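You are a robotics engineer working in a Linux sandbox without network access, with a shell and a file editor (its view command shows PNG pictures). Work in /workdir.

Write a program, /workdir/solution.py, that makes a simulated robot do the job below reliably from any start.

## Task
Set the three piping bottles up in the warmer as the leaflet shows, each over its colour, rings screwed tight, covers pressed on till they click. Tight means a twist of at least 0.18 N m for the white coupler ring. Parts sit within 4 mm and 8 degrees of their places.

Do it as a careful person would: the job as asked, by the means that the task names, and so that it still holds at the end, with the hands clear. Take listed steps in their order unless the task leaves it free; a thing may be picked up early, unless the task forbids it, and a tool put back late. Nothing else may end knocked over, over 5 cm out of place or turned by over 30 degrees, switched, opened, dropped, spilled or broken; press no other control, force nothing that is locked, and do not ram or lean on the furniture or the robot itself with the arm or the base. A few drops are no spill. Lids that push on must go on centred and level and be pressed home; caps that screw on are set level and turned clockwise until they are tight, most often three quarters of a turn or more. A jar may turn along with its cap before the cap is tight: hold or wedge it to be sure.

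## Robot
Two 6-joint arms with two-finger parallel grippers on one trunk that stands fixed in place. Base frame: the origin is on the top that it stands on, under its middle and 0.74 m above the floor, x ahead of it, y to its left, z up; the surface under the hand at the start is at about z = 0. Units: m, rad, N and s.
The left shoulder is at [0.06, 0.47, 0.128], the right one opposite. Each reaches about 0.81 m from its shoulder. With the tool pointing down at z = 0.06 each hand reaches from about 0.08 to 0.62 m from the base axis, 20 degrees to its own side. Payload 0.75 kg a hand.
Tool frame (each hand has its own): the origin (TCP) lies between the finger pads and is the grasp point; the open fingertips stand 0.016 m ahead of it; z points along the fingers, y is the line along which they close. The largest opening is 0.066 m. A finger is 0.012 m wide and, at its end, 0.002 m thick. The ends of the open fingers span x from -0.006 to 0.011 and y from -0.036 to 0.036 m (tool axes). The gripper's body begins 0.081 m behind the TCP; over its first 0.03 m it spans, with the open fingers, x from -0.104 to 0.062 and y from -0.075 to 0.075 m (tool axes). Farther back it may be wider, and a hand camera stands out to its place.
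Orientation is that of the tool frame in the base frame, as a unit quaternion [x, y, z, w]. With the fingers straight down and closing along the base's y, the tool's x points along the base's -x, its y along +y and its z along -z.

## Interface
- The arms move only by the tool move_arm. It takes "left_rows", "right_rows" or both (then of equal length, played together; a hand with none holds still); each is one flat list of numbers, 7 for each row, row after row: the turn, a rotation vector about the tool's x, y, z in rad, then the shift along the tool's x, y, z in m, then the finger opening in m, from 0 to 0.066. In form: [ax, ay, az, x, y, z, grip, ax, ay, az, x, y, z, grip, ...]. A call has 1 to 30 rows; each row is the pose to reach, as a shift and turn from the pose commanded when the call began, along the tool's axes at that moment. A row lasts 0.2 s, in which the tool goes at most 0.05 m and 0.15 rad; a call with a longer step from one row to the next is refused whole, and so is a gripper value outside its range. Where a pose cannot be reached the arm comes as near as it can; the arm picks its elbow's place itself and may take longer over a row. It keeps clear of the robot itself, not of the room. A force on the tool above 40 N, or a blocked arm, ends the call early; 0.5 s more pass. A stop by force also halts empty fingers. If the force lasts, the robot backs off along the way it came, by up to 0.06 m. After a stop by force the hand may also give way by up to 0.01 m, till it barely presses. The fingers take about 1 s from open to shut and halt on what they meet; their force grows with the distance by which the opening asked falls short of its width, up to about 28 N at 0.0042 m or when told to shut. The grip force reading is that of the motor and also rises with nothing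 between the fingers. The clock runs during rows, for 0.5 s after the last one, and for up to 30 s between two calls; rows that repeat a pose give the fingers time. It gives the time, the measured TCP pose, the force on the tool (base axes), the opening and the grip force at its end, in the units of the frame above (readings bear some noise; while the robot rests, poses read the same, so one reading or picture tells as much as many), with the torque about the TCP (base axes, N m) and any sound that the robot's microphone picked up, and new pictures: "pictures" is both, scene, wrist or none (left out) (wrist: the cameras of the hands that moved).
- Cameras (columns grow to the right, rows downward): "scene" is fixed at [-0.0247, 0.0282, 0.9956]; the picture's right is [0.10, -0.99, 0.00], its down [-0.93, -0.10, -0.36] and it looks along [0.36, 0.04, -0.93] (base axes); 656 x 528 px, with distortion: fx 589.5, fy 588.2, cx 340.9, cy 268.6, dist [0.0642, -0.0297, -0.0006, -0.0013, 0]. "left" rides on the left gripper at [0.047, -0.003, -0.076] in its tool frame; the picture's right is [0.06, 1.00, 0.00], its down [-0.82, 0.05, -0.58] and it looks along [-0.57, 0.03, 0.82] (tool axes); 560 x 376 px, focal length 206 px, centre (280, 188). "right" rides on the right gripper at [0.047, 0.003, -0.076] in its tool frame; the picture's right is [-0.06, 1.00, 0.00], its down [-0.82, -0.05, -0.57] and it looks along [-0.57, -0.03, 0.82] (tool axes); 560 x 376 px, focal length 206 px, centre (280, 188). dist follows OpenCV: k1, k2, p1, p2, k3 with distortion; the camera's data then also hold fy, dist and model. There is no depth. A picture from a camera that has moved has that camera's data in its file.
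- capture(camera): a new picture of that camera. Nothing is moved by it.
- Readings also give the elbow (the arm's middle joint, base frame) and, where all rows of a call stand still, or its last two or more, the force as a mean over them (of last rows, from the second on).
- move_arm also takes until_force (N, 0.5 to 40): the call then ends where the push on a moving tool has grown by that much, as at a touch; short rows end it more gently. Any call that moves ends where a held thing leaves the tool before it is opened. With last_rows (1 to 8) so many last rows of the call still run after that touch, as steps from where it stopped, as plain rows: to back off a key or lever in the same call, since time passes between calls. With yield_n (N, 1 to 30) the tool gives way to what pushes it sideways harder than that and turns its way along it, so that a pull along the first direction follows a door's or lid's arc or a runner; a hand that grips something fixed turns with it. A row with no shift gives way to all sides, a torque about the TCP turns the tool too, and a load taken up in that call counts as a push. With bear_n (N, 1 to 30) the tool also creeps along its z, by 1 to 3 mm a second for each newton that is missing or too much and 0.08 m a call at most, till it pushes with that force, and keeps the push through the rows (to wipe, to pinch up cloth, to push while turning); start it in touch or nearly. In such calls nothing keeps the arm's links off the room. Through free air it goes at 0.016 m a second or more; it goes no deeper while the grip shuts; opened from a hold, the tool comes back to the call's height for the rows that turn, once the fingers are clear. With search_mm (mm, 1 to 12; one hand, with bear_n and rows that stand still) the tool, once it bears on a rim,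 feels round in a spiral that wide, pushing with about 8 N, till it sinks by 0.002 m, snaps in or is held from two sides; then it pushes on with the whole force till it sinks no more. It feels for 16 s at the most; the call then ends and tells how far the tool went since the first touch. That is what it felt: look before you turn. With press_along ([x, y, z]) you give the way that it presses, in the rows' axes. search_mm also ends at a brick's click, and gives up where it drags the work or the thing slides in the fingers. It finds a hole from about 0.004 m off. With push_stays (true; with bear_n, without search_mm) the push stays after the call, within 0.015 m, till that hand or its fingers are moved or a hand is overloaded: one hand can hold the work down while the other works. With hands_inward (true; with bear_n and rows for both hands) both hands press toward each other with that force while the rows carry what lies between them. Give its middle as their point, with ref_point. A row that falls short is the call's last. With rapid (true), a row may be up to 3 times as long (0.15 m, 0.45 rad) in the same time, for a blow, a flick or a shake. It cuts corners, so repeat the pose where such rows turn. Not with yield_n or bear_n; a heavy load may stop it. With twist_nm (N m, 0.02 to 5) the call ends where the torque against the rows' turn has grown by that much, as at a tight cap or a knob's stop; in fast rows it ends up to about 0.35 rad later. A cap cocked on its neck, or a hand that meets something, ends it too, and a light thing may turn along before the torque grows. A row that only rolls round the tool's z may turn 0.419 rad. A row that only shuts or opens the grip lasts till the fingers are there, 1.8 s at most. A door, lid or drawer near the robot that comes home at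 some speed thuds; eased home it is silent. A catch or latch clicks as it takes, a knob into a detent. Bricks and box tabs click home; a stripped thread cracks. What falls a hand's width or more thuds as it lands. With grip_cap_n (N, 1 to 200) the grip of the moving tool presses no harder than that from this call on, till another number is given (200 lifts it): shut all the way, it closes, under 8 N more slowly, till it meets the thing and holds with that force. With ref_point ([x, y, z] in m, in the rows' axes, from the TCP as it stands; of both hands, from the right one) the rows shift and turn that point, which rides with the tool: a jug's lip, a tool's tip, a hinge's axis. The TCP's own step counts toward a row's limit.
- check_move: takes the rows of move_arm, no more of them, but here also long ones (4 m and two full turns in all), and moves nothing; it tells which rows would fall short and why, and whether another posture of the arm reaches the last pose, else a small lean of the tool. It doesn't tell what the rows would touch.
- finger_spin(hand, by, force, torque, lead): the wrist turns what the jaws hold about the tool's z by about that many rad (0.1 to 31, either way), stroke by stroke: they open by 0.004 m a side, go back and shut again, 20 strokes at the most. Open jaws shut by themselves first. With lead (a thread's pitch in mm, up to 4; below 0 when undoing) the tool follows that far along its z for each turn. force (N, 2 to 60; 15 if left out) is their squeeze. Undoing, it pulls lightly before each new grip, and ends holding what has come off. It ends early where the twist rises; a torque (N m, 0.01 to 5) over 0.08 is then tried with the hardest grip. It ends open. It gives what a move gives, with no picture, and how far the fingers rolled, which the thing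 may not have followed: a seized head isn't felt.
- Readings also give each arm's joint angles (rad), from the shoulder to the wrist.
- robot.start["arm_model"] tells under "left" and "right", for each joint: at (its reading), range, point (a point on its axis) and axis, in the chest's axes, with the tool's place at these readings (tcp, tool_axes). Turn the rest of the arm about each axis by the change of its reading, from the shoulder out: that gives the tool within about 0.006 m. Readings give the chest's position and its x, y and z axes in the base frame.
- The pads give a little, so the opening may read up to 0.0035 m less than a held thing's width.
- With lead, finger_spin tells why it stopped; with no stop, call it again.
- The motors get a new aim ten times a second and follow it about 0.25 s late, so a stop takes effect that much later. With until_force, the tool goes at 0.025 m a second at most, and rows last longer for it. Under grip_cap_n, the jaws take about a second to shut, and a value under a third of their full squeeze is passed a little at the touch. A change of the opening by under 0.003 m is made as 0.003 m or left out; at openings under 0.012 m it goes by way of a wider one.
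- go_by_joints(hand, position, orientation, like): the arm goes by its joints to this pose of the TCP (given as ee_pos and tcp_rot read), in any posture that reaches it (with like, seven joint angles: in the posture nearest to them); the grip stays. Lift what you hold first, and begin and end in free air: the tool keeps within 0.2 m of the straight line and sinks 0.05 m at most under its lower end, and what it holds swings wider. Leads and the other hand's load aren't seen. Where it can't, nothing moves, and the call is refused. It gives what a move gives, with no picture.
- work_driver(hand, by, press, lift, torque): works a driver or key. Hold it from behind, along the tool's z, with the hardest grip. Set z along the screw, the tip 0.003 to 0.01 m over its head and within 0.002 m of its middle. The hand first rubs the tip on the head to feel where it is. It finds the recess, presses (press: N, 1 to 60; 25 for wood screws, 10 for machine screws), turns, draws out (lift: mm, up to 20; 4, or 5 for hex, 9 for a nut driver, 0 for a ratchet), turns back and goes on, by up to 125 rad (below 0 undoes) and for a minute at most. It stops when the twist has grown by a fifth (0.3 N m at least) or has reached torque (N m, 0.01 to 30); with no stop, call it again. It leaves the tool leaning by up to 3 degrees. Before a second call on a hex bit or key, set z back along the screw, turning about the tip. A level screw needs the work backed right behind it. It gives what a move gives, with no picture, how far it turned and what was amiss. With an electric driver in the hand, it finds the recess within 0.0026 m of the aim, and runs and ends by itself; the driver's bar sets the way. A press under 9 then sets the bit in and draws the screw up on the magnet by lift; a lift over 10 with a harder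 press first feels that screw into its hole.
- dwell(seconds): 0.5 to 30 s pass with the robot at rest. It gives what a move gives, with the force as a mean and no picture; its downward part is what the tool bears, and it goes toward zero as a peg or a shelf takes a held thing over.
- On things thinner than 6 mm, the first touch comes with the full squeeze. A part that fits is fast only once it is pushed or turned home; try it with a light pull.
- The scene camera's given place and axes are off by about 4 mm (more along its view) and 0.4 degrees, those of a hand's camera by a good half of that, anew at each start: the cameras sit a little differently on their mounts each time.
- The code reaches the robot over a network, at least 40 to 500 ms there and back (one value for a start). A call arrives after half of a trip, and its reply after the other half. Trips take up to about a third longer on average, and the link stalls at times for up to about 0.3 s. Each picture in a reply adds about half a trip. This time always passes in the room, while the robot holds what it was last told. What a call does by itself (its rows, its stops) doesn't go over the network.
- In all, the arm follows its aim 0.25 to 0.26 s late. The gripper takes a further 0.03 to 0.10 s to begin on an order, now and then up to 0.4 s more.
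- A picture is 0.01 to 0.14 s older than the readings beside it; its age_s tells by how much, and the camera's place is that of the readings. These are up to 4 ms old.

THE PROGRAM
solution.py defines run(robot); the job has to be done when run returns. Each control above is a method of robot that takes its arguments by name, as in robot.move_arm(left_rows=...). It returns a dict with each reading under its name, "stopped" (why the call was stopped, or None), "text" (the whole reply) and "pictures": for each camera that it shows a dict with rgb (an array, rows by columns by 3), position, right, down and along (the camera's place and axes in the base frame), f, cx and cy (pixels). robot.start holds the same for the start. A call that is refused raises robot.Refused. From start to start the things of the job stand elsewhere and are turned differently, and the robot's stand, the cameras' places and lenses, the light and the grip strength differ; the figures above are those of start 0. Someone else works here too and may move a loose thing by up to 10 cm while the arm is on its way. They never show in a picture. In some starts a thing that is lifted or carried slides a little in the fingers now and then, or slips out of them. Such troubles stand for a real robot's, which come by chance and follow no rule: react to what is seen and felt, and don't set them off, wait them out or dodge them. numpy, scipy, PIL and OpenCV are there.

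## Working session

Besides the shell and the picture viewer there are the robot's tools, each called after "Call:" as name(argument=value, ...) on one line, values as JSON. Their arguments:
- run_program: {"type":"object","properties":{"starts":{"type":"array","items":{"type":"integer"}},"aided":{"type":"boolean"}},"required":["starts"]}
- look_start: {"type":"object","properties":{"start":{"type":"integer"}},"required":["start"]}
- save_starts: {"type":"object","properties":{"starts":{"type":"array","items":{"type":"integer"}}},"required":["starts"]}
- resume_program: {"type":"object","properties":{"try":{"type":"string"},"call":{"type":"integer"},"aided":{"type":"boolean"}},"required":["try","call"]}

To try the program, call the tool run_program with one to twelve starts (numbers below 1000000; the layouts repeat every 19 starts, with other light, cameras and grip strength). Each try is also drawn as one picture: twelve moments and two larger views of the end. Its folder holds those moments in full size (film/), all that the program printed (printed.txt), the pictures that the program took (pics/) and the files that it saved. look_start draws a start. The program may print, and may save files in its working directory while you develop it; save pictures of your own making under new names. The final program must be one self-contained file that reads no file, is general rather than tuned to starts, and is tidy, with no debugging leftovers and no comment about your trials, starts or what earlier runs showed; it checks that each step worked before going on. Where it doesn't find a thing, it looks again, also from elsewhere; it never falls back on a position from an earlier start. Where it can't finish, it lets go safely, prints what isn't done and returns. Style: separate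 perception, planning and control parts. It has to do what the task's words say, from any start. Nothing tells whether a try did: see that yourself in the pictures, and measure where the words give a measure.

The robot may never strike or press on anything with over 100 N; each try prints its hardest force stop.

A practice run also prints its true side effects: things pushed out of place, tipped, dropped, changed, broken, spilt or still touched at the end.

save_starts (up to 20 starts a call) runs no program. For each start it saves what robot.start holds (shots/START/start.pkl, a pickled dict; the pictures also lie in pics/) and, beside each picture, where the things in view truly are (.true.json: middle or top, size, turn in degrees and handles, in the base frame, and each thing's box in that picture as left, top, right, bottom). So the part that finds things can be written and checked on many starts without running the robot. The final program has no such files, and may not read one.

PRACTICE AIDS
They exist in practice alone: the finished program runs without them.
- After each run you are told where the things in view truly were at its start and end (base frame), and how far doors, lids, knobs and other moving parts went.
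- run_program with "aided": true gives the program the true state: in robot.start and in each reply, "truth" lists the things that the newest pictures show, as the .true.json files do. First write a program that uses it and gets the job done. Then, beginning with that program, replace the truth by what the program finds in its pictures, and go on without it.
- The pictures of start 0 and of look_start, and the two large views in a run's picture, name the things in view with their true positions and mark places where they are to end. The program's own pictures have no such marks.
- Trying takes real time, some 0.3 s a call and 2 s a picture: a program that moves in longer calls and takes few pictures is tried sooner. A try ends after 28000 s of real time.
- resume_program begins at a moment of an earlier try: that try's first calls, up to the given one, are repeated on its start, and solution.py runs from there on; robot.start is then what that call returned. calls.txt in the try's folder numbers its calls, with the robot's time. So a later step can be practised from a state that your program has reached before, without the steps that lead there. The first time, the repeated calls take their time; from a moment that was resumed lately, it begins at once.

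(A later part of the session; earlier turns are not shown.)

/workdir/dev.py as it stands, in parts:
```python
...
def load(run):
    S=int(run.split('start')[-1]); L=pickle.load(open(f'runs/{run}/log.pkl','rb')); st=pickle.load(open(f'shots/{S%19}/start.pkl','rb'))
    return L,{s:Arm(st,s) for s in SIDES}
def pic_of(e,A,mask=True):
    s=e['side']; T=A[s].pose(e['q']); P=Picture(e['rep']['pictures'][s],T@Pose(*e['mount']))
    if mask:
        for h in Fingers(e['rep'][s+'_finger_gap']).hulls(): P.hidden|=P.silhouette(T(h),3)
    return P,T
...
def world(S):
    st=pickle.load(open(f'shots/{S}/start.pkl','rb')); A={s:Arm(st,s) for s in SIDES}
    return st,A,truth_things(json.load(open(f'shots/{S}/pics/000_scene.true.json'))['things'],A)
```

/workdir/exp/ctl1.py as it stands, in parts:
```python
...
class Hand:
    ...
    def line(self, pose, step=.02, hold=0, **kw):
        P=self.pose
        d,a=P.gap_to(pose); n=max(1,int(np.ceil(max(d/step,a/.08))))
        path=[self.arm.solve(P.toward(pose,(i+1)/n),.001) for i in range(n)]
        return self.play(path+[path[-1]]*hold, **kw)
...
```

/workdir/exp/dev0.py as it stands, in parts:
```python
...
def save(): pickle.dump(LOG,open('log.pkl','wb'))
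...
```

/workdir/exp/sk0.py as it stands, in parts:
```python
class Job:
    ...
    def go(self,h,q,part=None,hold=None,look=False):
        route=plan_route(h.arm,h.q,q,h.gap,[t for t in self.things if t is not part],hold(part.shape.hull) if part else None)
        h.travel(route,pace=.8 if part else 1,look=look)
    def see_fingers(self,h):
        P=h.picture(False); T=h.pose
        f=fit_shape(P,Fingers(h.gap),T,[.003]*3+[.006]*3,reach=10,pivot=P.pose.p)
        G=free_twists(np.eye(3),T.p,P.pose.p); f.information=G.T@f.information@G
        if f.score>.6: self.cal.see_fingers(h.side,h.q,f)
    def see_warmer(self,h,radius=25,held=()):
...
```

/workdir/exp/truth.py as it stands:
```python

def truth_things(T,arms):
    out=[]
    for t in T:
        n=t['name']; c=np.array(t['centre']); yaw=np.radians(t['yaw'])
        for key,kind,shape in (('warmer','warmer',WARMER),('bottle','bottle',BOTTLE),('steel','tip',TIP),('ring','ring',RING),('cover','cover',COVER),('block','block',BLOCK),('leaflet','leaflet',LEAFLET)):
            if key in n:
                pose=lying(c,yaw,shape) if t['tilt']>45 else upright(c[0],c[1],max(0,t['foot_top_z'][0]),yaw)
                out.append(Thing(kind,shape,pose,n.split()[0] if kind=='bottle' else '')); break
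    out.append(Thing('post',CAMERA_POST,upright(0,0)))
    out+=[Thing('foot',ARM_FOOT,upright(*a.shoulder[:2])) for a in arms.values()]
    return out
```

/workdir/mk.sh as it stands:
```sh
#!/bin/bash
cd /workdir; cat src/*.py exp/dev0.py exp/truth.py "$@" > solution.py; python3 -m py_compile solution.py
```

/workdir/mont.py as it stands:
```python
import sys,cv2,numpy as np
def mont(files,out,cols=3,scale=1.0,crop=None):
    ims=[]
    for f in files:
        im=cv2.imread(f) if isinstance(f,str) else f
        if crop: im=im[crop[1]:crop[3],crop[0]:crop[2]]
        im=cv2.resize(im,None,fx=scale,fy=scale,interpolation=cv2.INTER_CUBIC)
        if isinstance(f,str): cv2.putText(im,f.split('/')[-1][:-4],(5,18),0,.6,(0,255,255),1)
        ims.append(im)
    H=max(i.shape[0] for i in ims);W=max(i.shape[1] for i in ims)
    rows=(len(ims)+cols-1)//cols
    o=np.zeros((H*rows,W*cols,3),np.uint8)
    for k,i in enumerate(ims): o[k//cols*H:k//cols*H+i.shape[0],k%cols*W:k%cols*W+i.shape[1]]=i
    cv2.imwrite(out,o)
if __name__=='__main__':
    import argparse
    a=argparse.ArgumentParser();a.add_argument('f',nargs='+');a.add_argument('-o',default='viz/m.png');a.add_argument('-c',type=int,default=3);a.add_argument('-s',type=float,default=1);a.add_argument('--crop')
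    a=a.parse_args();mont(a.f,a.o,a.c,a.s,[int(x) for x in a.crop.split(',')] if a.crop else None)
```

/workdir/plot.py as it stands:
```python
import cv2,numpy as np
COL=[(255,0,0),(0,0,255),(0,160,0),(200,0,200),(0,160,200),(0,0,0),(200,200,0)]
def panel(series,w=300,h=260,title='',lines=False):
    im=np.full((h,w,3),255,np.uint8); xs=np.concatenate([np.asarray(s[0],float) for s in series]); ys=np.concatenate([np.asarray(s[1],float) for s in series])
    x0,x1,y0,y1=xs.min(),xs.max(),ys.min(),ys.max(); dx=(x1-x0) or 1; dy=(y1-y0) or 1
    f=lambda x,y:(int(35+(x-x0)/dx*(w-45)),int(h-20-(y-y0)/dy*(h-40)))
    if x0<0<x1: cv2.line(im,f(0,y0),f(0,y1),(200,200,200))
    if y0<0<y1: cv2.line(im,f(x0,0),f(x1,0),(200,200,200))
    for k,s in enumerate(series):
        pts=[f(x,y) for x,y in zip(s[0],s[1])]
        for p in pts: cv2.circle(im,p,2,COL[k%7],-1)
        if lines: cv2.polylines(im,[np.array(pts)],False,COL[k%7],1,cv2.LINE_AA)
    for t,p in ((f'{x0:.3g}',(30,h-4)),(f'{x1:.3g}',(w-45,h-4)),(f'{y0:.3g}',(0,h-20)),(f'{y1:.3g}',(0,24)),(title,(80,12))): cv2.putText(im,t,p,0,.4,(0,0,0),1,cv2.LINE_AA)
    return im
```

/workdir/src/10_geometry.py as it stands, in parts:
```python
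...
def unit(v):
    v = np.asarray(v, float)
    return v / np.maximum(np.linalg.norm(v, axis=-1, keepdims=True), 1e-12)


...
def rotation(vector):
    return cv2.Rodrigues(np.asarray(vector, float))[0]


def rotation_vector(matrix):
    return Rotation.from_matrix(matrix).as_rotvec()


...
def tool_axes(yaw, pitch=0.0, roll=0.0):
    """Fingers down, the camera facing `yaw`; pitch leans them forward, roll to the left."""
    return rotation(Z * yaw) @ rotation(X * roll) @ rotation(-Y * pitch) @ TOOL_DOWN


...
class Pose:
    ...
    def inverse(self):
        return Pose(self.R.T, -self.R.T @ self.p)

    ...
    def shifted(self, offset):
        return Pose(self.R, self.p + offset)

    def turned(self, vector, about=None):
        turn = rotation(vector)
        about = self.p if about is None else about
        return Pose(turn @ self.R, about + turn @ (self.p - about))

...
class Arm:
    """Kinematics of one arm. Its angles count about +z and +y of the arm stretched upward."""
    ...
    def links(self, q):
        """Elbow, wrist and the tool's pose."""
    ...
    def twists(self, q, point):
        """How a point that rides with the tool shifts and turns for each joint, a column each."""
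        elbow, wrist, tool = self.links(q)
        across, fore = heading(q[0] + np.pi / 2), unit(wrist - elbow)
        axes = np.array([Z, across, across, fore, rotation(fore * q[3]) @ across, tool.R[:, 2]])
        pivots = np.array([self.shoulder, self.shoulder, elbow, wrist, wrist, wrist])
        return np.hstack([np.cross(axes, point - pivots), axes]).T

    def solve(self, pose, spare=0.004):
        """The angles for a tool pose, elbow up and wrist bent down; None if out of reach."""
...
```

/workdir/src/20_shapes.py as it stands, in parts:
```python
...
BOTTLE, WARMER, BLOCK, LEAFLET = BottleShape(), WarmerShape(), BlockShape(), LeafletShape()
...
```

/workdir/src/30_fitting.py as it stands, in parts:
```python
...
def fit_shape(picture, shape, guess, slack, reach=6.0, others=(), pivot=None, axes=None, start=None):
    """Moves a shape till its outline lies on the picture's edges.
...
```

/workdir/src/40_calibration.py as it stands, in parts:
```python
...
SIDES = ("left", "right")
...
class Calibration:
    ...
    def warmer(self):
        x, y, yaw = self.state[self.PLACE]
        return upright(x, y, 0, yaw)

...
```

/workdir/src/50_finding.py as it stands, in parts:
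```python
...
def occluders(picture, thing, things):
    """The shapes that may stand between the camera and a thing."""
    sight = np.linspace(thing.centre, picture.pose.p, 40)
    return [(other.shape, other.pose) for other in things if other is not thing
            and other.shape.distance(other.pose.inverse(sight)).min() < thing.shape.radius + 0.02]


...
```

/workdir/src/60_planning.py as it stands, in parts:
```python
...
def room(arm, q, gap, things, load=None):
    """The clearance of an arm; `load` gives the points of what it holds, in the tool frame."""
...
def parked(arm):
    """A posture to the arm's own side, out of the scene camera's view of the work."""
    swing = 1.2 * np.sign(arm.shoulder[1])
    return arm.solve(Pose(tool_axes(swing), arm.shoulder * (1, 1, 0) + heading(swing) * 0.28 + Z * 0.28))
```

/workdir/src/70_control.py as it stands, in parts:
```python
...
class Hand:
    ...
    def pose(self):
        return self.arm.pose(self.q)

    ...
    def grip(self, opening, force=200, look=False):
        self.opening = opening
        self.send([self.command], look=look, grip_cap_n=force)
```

View /workdir/viz/m.png

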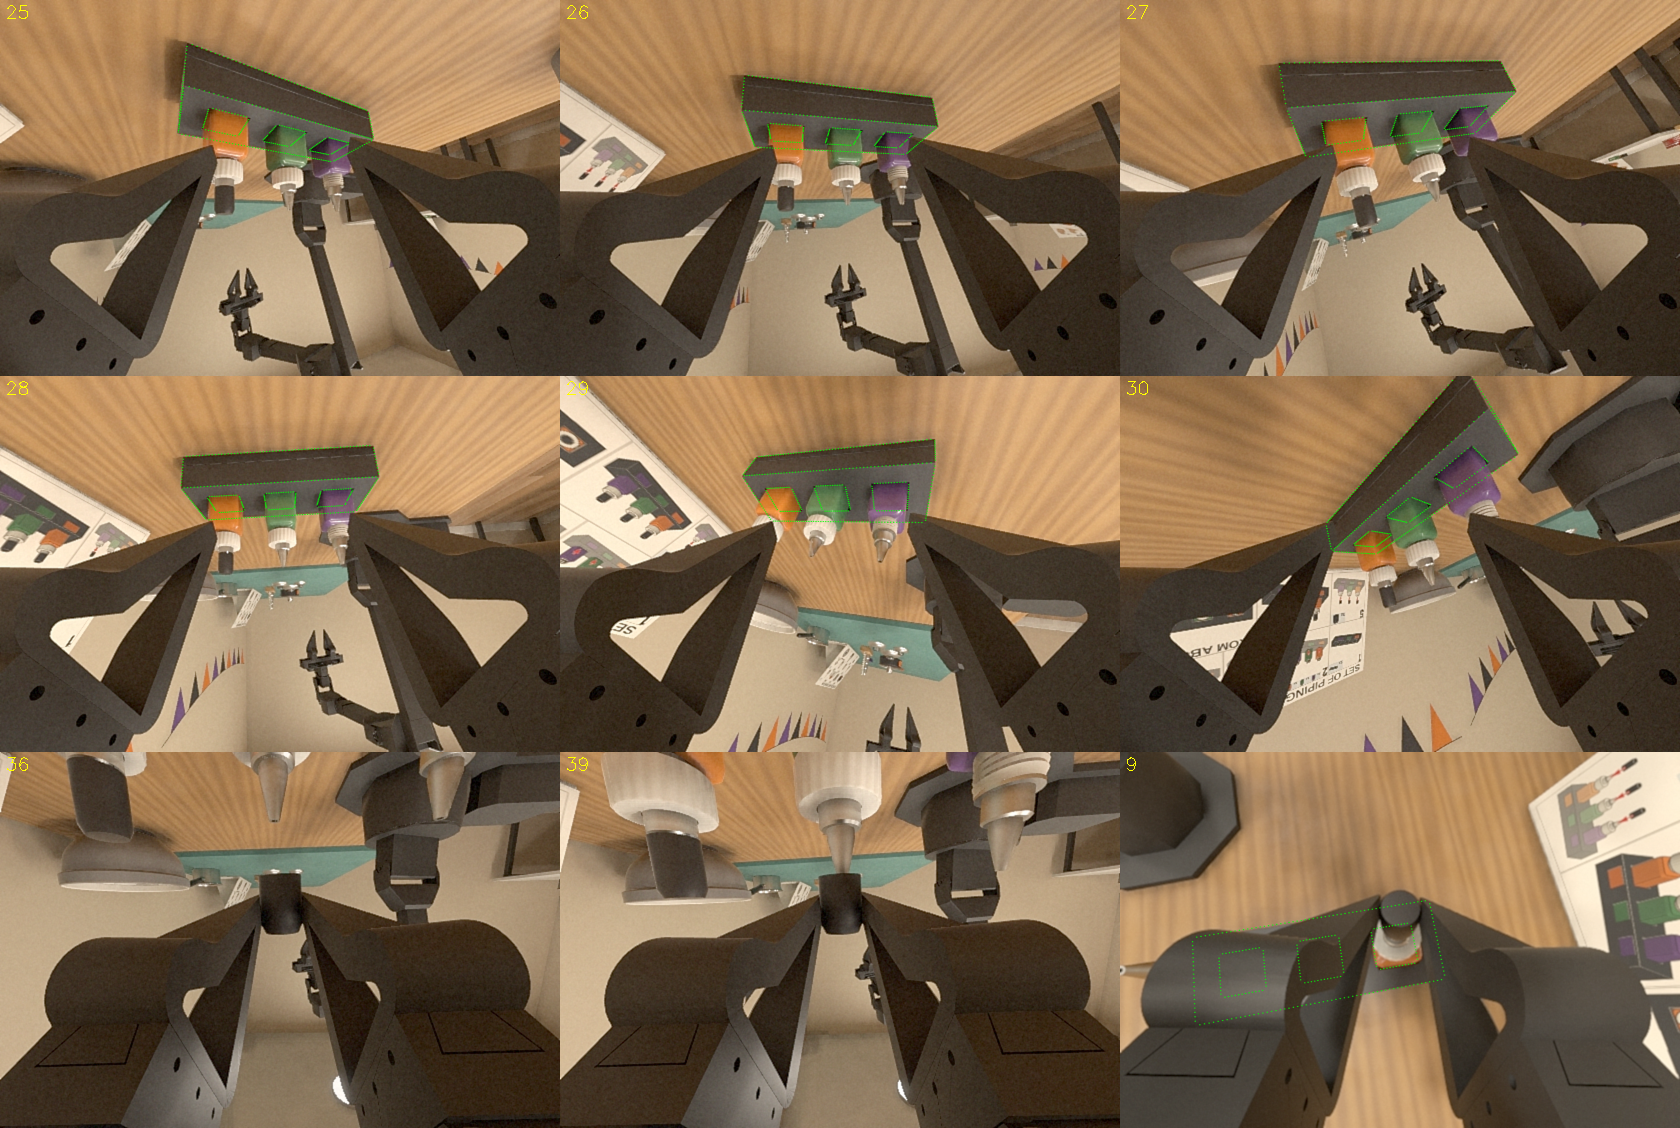

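```bash
cd /workdir; cat > exp/e12.py <<'E'

def run(robot):
  try:
    J=Job(robot); rng=np.random.default_rng(2)
    J.go(J.hands['right'],parked(J.hands['right'].arm))
    for s in SIDES:
        h=J.hands[s]; Q=[]
        for g in (.04,.066): h.grip(g,look=True); J.see_fingers(h)
        for _ in range(50000):
            R=rotation(Z*rng.uniform(-np.pi,np.pi))@tool_axes(0,rng.uniform(-.8,1.1),rng.uniform(-.5,.5))
            look=R@unit([-.25,0,.95]); p=J.warmer.centre-look*rng.uniform(.18,.3)-R@[.047,0,-.075]
            if p[2]<.13: continue
            q=h.arm.solve(Pose(R,p),.01)
            if q is None or abs(q[5])>2.8 or abs(q[3])>2 or q[4]<.3 or room(h.arm,q,.066,J.things)<.04: continue
            Q.append(q)
            if len(Q)==34: break
        q=h.q
        while Q:
            Q.sort(key=lambda x:-np.abs(x-q).max()); q=Q.pop()
            try: J.go(h,q,look=True)
            except TypeError: continue
            state=J.cal.spread.copy(); J.see_warmer(h); J.cal.spread=J.cal.spread+state*.1
        J.go(h,parked(h.arm))
  finally: save()
E
./mk.sh exp/sk0.py exp/e12.py
```

```text
(no output)
```

Call:
run_program(starts=[4,10,15,9,13], aided=true)

```text
start 4: the program ran to its end; ended at 185 s after 75 calls; force stops 0; side effects: none; picture: runs/015_start4/film.png
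truly, at the start (base frame, m): melt warmer middle [0.252, 0.228, 0.023], turned 178.0 degrees; orange piping bottle middle [0.506, 0.353, 0.046], turned -11.0 degrees; steel piping tip middle [0.235, 0.065, 0.021], turned -152.0 degrees; green piping bottle middle [0.263, 0.369, 0.046], turned 117.0 degrees; steel piping tip middle [0.31, 0.081, 0.021], turned 82.0 degrees; purple piping bottle middle [0.27, -0.016, 0.046], turned 44.0 degrees; steel piping tip middle [0.229, -0.145, 0.021], turned -150.0 degrees; white coupler ring middle [0.469, 0.112, 0.008], turned -61.0 degrees; black tip cover middle [0.47, -0.176, 0.01], turned -7.0 degrees; white coupler ring middle [0.37, -0.026, 0.008], turned 117.0 degrees; black tip cover middle [0.163, -0.276, 0.01], turned 100.0 degrees; white coupler ring middle [0.089, -0.04, 0.008], turned 17.0 degrees; black tip cover middle [0.173, 0.018, 0.01], turned 16.0 degrees; nozzle block middle [0.36, -0.16, 0.007], turned -90.0 degrees; leaflet middle [0.653, 0.177, 0.133], turned -90.0 degrees
truly, at the end (base frame, m): melt warmer middle [0.252, 0.228, 0.023], turned 178.0 degrees; orange piping bottle middle [0.506, 0.353, 0.046], turned -11.0 degrees; steel piping tip middle [0.235, 0.065, 0.021], turned -152.0 degrees; green piping bottle middle [0.263, 0.369, 0.046], turned 117.0 degrees; steel piping tip middle [0.31, 0.081, 0.021], turned 82.0 degrees; purple piping bottle middle [0.27, -0.016, 0.046], turned 44.0 degrees; steel piping tip middle [0.229, -0.145, 0.021], turned -150.0 degrees; white coupler ring middle [0.469, 0.112, 0.008], turned -61.0 degrees; black tip cover middle [0.47, -0.176, 0.01], turned -7.0 degrees; white coupler ring middle [0.37, -0.026, 0.008], turned 117.0 degrees; black tip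 cover middle [0.163, -0.276, 0.01], turned 100.0 degrees; white coupler ring middle [0.089, -0.04, 0.008], turned 17.0 degrees; black tip cover middle [0.173, 0.018, 0.01], turned 16.0 degrees

start 10: the program ran to its end; ended at 187 s after 75 calls; force stops 0; side effects: none; picture: runs/015_start10/film.png
truly, at the start (base frame, m): melt warmer middle [0.427, 0.062, 0.023], turned 144.0 degrees; orange piping bottle middle [0.266, 0.36, 0.046], turned 157.0 degrees; steel piping tip middle [0.205, 0.002, 0.021], turned -178.0 degrees; green piping bottle middle [0.425, 0.218, 0.046], turned -19.0 degrees; steel piping tip middle [0.121, -0.023, 0.021], turned -32.0 degrees; purple piping bottle middle [0.209, 0.095, 0.046], turned -166.0 degrees; steel piping tip middle [0.192, -0.145, 0.021], turned -95.0 degrees; white coupler ring middle [0.422, -0.096, 0.008], turned 95.0 degrees; black tip cover middle [0.312, -0.12, 0.01], turned -178.0 degrees; white coupler ring middle [0.542, -0.247, 0.008], turned 26.0 degrees; black tip cover middle [0.3, -0.259, 0.01], turned -26.0 degrees; white coupler ring middle [0.178, -0.216, 0.008], turned 31.0 degrees; black tip cover middle [0.277, -0.36, 0.01], turned 119.0 degrees; nozzle block middle [0.41, -0.21, 0.007], turned -90.0 degrees; leaflet middle [0.682, 0.04, 0.133], turned -93.0 degrees
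truly, at the end (base frame, m): melt warmer middle [0.427, 0.062, 0.023], turned 144.0 degrees; orange piping bottle middle [0.266, 0.36, 0.046], turned 157.0 degrees; steel piping tip middle [0.205, 0.002, 0.021], turned -178.0 degrees; green piping bottle middle [0.425, 0.218, 0.046], turned -19.0 degrees; steel piping tip middle [0.121, -0.023, 0.021], turned -32.0 degrees; purple piping bottle middle [0.209, 0.095, 0.046], turned -166.0 degrees; steel piping tip middle [0.192, -0.145, 0.021], turned -95.0 degrees; white coupler ring middle [0.422, -0.096, 0.008], turned 95.0 degrees; black tip cover middle [0.312, -0.12, 0.01], turned -178.0 degrees; white coupler ring middle [0.542, -0.247, 0.008], turned 26.0 degrees; black tip cover middle [0.3, -0.259, 0.01], turned -26.0 degrees; white coupler ring middle [0.178, -0.216, 0.008], turned 31.0 degrees; black tip cover middle [0.277, -0.36, 0.01], turned 119.0 degrees

start 15: the program ran to its end; ended at 167 s after 75 calls; force stops 0; side effects: none; picture: runs/015_start15/film.png
truly, at the start (base frame, m): melt warmer middle [0.361, 0.02, 0.023], turned -7.0 degrees; orange piping bottle middle [0.266, 0.257, 0.046], turned 31.0 degrees; steel piping tip middle [0.258, -0.253, 0.021], turned -25.0 degrees; green piping bottle middle [0.401, 0.131, 0.046], turned 65.0 degrees; steel piping tip middle [0.505, -0.19, 0.021], turned -145.0 degrees; purple piping bottle middle [0.198, 0.114, 0.046], turned -99.0 degrees; steel piping tip middle [0.115, -0.015, 0.021], turned 37.0 degrees; white coupler ring middle [0.503, -0.106, 0.008], turned 41.0 degrees; black tip cover middle [0.273, -0.341, 0.01], turned 60.0 degrees; white coupler ring middle [0.421, -0.088, 0.008], turned 164.0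 degrees; black tip cover middle [0.179, 0.003, 0.01], turned 75.0 degrees; white coupler ring middle [0.257, -0.141, 0.008], turned 82.0 degrees; black tip cover middle [0.309, -0.149, 0.01], turned -16.0 degrees; nozzle block middle [0.41, -0.26, 0.007], turned -90.0 degrees; leaflet middle [0.65, 0.056, 0.133], turned -88.0 degrees
truly, at the end (base frame, m): melt warmer middle [0.361, 0.02, 0.023], turned -7.0 degrees; orange piping bottle middle [0.266, 0.257, 0.046], turned 31.0 degrees; steel piping tip middle [0.258, -0.253, 0.021], turned -25.0 degrees; green piping bottle middle [0.401, 0.131, 0.046], turned 65.0 degrees; steel piping tip middle [0.505, -0.19, 0.021], turned -145.0 degrees; purple piping bottle middle [0.198, 0.114, 0.046], turned -99.0 degrees; steel piping tip middle [0.115, -0.015, 0.021], turned 37.0 degrees; white coupler ring middle [0.503, -0.106, 0.008], turned 41.0 degrees; black tip cover middle [0.273, -0.341, 0.01], turned 60.0 degrees; white coupler ring middle [0.421, -0.088, 0.008], turned 164.0 degrees; black tip cover middle [0.179, 0.003, 0.01], turned 75.0 degrees; white coupler ring middle [0.257, -0.141, 0.008], turned 82.0 degrees; black tip cover middle [0.309, -0.149, 0.01], turned -16.0 degrees

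start 9: the program ran to its end; ended at 161 s after 75 calls; force stops 0; side effects: none; picture: runs/015_start9/film.png
truly, at the start (base frame, m): melt warmer middle [0.225, 0.015, 0.023], turned 4.0 degrees; orange piping bottle middle [0.327, 0.478, 0.046], turned -23.0 degrees; steel piping tip middle [0.357, 0.16, 0.021], turned -148.0 degrees; green piping bottle middle [0.178, 0.197, 0.046], turned 79.0 degrees; steel piping tip middle [0.261, -0.296, 0.021], turned 109.0 degrees; purple piping bottle middle [0.167, 0.306, 0.046], turned -95.0 degrees; steel piping tip middle [0.347, -0.252, 0.021], turned -97.0 degrees; white coupler ring middle [0.242, 0.136, 0.008], turned 125.0 degrees; black tip cover middle [0.31, -0.145, 0.01], turned 24.0 degrees; white coupler ring middle [0.44, 0.017, 0.008], turned 91.0 degrees; black tip cover middle [0.235, -0.154, 0.01], turned -154.0 degrees; white coupler ring middle [0.183, -0.103, 0.008], turned 173.0 degrees; black tip cover middle [0.143, -0.156, 0.01], turned 2.0 degrees; nozzle block middle [0.41, -0.16, 0.007], turned -90.0 degrees; leaflet middle [0.593, -0.032, 0.133], turned -86.0 degrees
truly, at the end (base frame, m): melt warmer middle [0.225, 0.015, 0.023], turned 4.0 degrees; orange piping bottle middle [0.327, 0.478, 0.046], turned -23.0 degrees; steel piping tip middle [0.357, 0.16, 0.021], turned -148.0 degrees; green piping bottle middle [0.178, 0.197, 0.046], turned 79.0 degrees; steel piping tip middle [0.261, -0.296, 0.021], turned 109.0 degrees; purple piping bottle middle [0.167, 0.306, 0.046], turned -95.0 degrees; steel piping tip middle [0.347, -0.252, 0.021], turned -97.0 degrees; white coupler ring middle [0.242, 0.136, 0.008], turned 125.0 degrees; black tip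 cover middle [0.31, -0.145, 0.01], turned 24.0 degrees; white coupler ring middle [0.44, 0.017, 0.008], turned 91.0 degrees; black tip cover middle [0.235, -0.154, 0.01], turned -154.0 degrees; white coupler ring middle [0.183, -0.103, 0.008], turned 173.0 degrees; black tip cover middle [0.143, -0.156, 0.01], turned 2.0 degrees

start 13: the program ran to its end; ended at 144 s after 75 calls; force stops 0; side effects: none; picture: runs/015_start13/film.png
truly, at the start (base frame, m): melt warmer middle [0.309, 0.014, 0.023], turned -78.0 degrees; orange piping bottle middle [0.276, 0.198, 0.046], turned 164.0 degrees; steel piping tip middle [0.076, -0.192, 0.021], turned -118.0 degrees; green piping bottle middle [0.168, 0.252, 0.046], turned -100.0 degrees; steel piping tip middle [0.519, -0.245, 0.021], turned -29.0 degrees; purple piping bottle middle [0.386, 0.208, 0.046], turned -134.0 degrees; steel piping tip middle [0.224, -0.242, 0.021], turned -148.0 degrees; white coupler ring middle [0.215, -0.434, 0.008], turned 112.0 degrees; black tip cover middle [0.402, -0.111, 0.01], turned 80.0 degrees; black tip cover middle [0.304, -0.273, 0.01], turned -93.0 degrees; black tip cover middle [0.181, -0.119, 0.01], turned -130.0 degrees; nozzle block middle [0.41, -0.26, 0.007], turned -90.0 degrees; leaflet middle [0.654, 0.071, 0.133], turned -94.0 degrees
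truly, at the end (base frame, m): melt warmer middle [0.309, 0.014, 0.023], turned -78.0 degrees; orange piping bottle middle [0.276, 0.198, 0.046], turned 164.0 degrees; steel piping tip middle [0.076, -0.192, 0.021], turned -118.0 degrees; green piping bottle middle [0.168, 0.252, 0.046], turned -100.0 degrees; steel piping tip middle [0.519, -0.245, 0.021], turned -29.0 degrees; purple piping bottle middle [0.386, 0.208, 0.046], turned -134.0 degrees; steel piping tip middle [0.224, -0.242, 0.021], turned -148.0 degrees; white coupler ring middle [0.215, -0.434, 0.008], turned 112.0 degrees; black tip cover middle [0.402, -0.111, 0.01], turned 80.0 degrees; white coupler ring middle [0.201, 0.061, 0.008], turned -152.0 degrees; black tip cover middle [0.304, -0.273, 0.01], turned -93.0 degrees; white coupler ring middle [0.528, -0.399, 0.008], turned 56.0 degrees; black tip cover middle [0.181, -0.119, 0.01], turned -130.0 degrees
```

```bash
cd /workdir; cat > t_sag.py <<'E'
from dev import *
from scipy.optimize import least_squares
data={}
for S in (4,10,15,9,13):
    L,A=load(f'015_start{S}'); st,A,T=world(S); W=[t for t in T if t.kind=='warmer'][0]
    for s in SIDES:
        rows=[];prev=None
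        for e in L:
            if e['side']!=s: continue
            if 'fits' in e:
                P,Tl=pic_of(e,A); w,R,p,sc=e['fits'][0]
                if sc>.6:
                    f=fit_shape(P,WARMER,Pose(R,p),[.01]*3+[.06]*3,reach=3,others=occluders(P,W,[t for t in T if t.kind=='bottle']))
                    rows.append(dict(raw=e['raw'],rel=(lambda x:(x.R,x.p))(P.pose.inverse@f.pose),cam=(P.pose.R,P.pose.p),info=f.information,n=f.count,sc=f.score,lag=e['command']-e['raw'],mount=e['mount'],prev=e['previous'][1]))
        m0=[e for e in L if e['side']==s and 'grip' in e['tag']][-1]
        m0=[e for e in L if e['side']==s and 'fits' in e][0]['mount']
        data[S,s]=rows,m0,(W.pose.R,W.pose.p); print(S,s,len(rows))
pickle.dump(data,open('sag.pkl','wb'))
E
python3 t_sag.py
cat > t_sag2.py <<'E'
from dev import *
from scipy.optimize import least_squares
from plot import panel
data=pickle.load(open('sag.pkl','rb'))
def loads(a,q,com=np.array([0.0,0,-.11])):
    el,wr,T=a.links(q); J=a.twists(q,T(com))[2]
    Jw=a.twists(q,(el+wr)/2)[2]*[1,1,1,0,0,0]; Je=a.twists(q,(el+a.shoulder)/2)[2]*[1,1,0,0,0,0]
    t=-(J*1.0+Jw*1.0+Je*1.0)*9.8
    t[5]=-a.twists(q,T([.02,0,-.11]))[2][5]*9.8
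    return t
def solve(S,s,model,verbose=False):
    rows,m0,W=data[S,s]; a=Arm(pickle.load(open(f'shots/{S}/start.pkl','rb')),s); m0=Pose(*m0); W=Pose(*W)
    F=[model(a,r) for r in rows]; n=F[0][0].shape[1]; prior=np.r_[[.001]*3+[.003]*3,.001,.001,.005,F[0][1]]
    def errs(x):
        m=m0.turned(x[3:6]).shifted(x[:3]); w=W.turned(Z*x[8]).shifted([x[6],x[7],0]); out=[]
        for r,(f,_) in zip(rows,F):
            q=r['raw']+f@x[9:]; seen=a.pose(q)@m@Pose(*r['rel'])
            out.append((np.r_[seen.p-w.p,rotation_vector(seen.R@w.R.T)],q,seen))
        return out
    Wt=[np.linalg.cholesky(np.linalg.inv(np.linalg.inv(r['info']+np.eye(6))+np.diag([.0005]*3+[.002]*3)**2)).T for r in rows]
    res=lambda x: np.r_[np.concatenate([w@e[0] for w,e in zip(Wt,errs(x))]),x/prior]
    o=least_squares(res,np.zeros(9+n),x_scale=prior,loss='soft_l1',f_scale=2)
    E=errs(o.x); dq=[]
    for (e,q,seen),w in zip(E,Wt):
        J=w@a.twists(q,seen.p); dq.append(-np.linalg.solve(J.T@J+np.eye(6)/.02**2,J.T@w@e))
    return o,np.array([e[0] for e in E]),np.array(dq),np.array([loads(a,r['raw']) for r in rows]),rows
const=lambda a,r:(np.eye(6),[.015,.015,.015,.04,.04,.02])
if __name__=='__main__':
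    D=[];T=[]
    for S,s in data:
        o,E,dq,t,rows=solve(S,s,const); print(S,s,'cost/n %.1f'%(2*o.cost/len(E)),np.sqrt((E**2).mean(0))*1e3,o.x[9:]*1e3); D.append(dq);T.append(t)
    im=np.full((660,1500,3),255,np.uint8); cols=[(255,0,0),(0,160,0),(0,0,255),(200,0,200),(0,180,180)]
    for j in range(6):
        X0,Y0=(j%3)*500,(j//3)*330; x=np.concatenate(T)[:,j]; lo,hi=x.min()-1e-3,x.max()+1e-3
        cv2.rectangle(im,(X0,Y0),(X0+499,Y0+329),(0,0,0)); cv2.line(im,(X0,Y0+165),(X0+499,Y0+165),(180,180,180)); cv2.putText(im,'q%d  tau %.2f..%.2f  +-40mrad'%(j+1,lo,hi),(X0+5,Y0+15),0,.5,(0,0,0))
        for k,(d,t) in enumerate(zip(D,T)):
            for u,v in zip(t[:,j],d[:,j]): cv2.circle(im,(int(X0+(u-lo)/(hi-lo)*499),int(Y0+165-v/.04*165)),3,cols[k//2],-1 if k%2 else 1)
    cv2.imwrite('viz/m.png',im)
E
python3 t_sag2.py
```

```text
4 left 34
4 right 34
10 left 34
10 right 34
15 left 34
15 right 34
9 left 34
9 right 34
13 left 33
13 right 34
4 left cost/n 4.3 [0.35 0.5  0.5  8.26 3.6  1.66] [ 13.88  -5.74   5.68 -29.24  -0.63 -12.89]
4 right cost/n 4.0 [0.45 0.4  0.66 3.25 2.14 2.66] [-21.72  -0.93   2.42  45.08  22.32  -2.36]
10 left cost/n 5.1 [0.46 0.4  0.58 7.72 6.82 1.35] [-10.65   3.45  -5.23  22.28  -3.83   7.47]
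10 right cost/n 3.8 [0.39 0.66 0.55 3.01 2.36 3.29] [-16.12   3.43  -4.6   29.19  27.54 -25.52]
15 left cost/n 4.1 [0.39 0.53 0.39 8.18 3.12 1.71] [-16.02   8.16  -9.03  32.2  -12.69  32.1 ]
15 right cost/n 4.8 [0.43 0.6  0.61 5.8  3.37 1.46] [ -5.11   2.31   3.88  -2.68  19.94 -32.53]
9 left cost/n 3.9 [0.42 0.47 0.61 6.61 3.07 1.39] [-2.24 -2.55  4.24  8.86 -3.3  12.17]
9 right cost/n 6.7 [ 0.43  0.68  0.66 12.65  3.44  1.89] [-18.71   1.18  -0.94  38.34  13.99 -25.69]
13 left cost/n 8.5 [0.71 0.65 0.78 5.03 9.94 2.15] [ -1.77  -2.77  -6.04 -68.76 -55.35 -26.15]
13 right cost/n 5.3 [0.54 0.47 0.54 3.35 7.68 1.48] [ 17.62   4.16   3.52 -60.6   -6.72 -71.02]
```

View /workdir/viz/m.png

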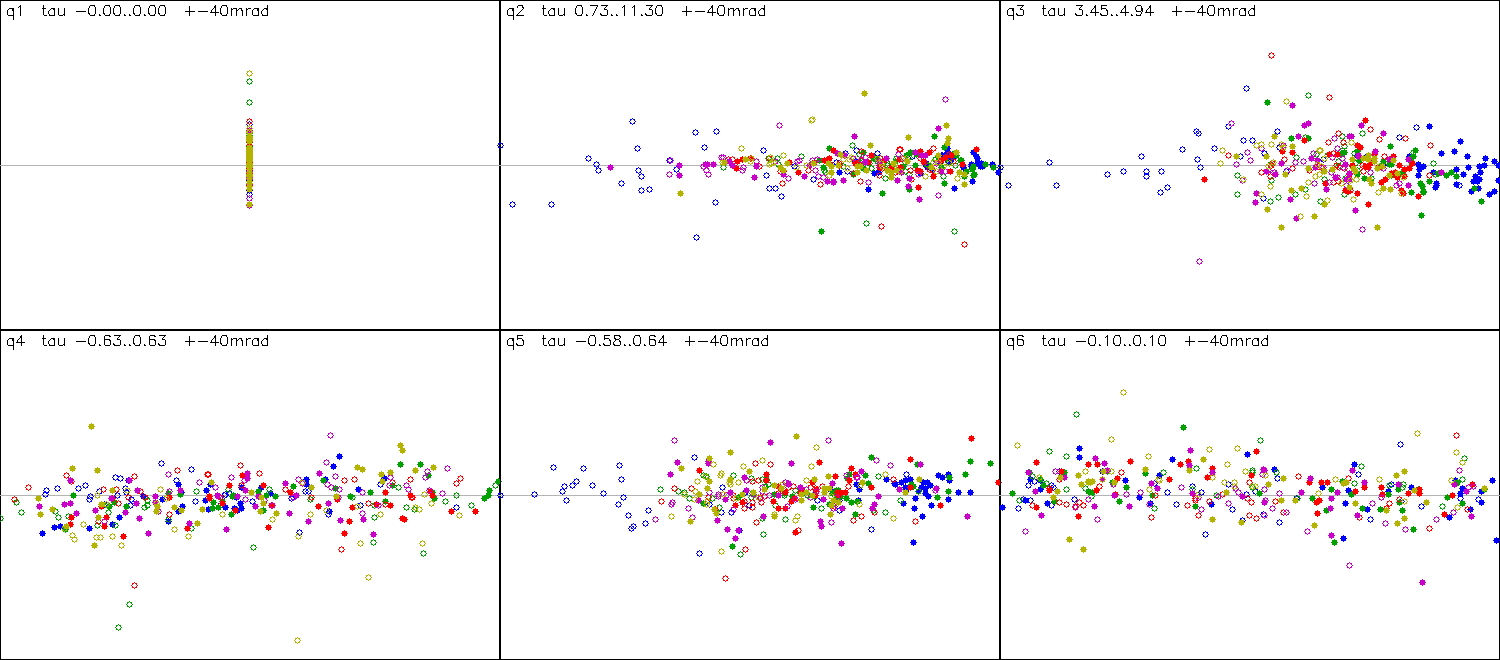

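```bash
cd /workdir
python3 - <<'E'
import cv2,sys
from mont import mont
mont([cv2.imread(f'shots/{S}/pics/000_scene.png') for S in (1,2,6,8,9,11,12,13,16)],'viz/m.png',3)
E
python3 -c "import torch" ; python3 -c "import sklearn"; nproc; free -g | head -2
```

```text
2
               total        used        free      shared  buff/cache   available
Mem:               3           0           3           0           0           3Traceback (most recent call last):
  File "<string>", line 1, in <module>
    import torch
ModuleNotFoundError: No module named 'torch'
Traceback (most recent call last):
  File "<string>", line 1, in <module>
    import sklearn
ModuleNotFoundError: No module named 'sklearn'
```

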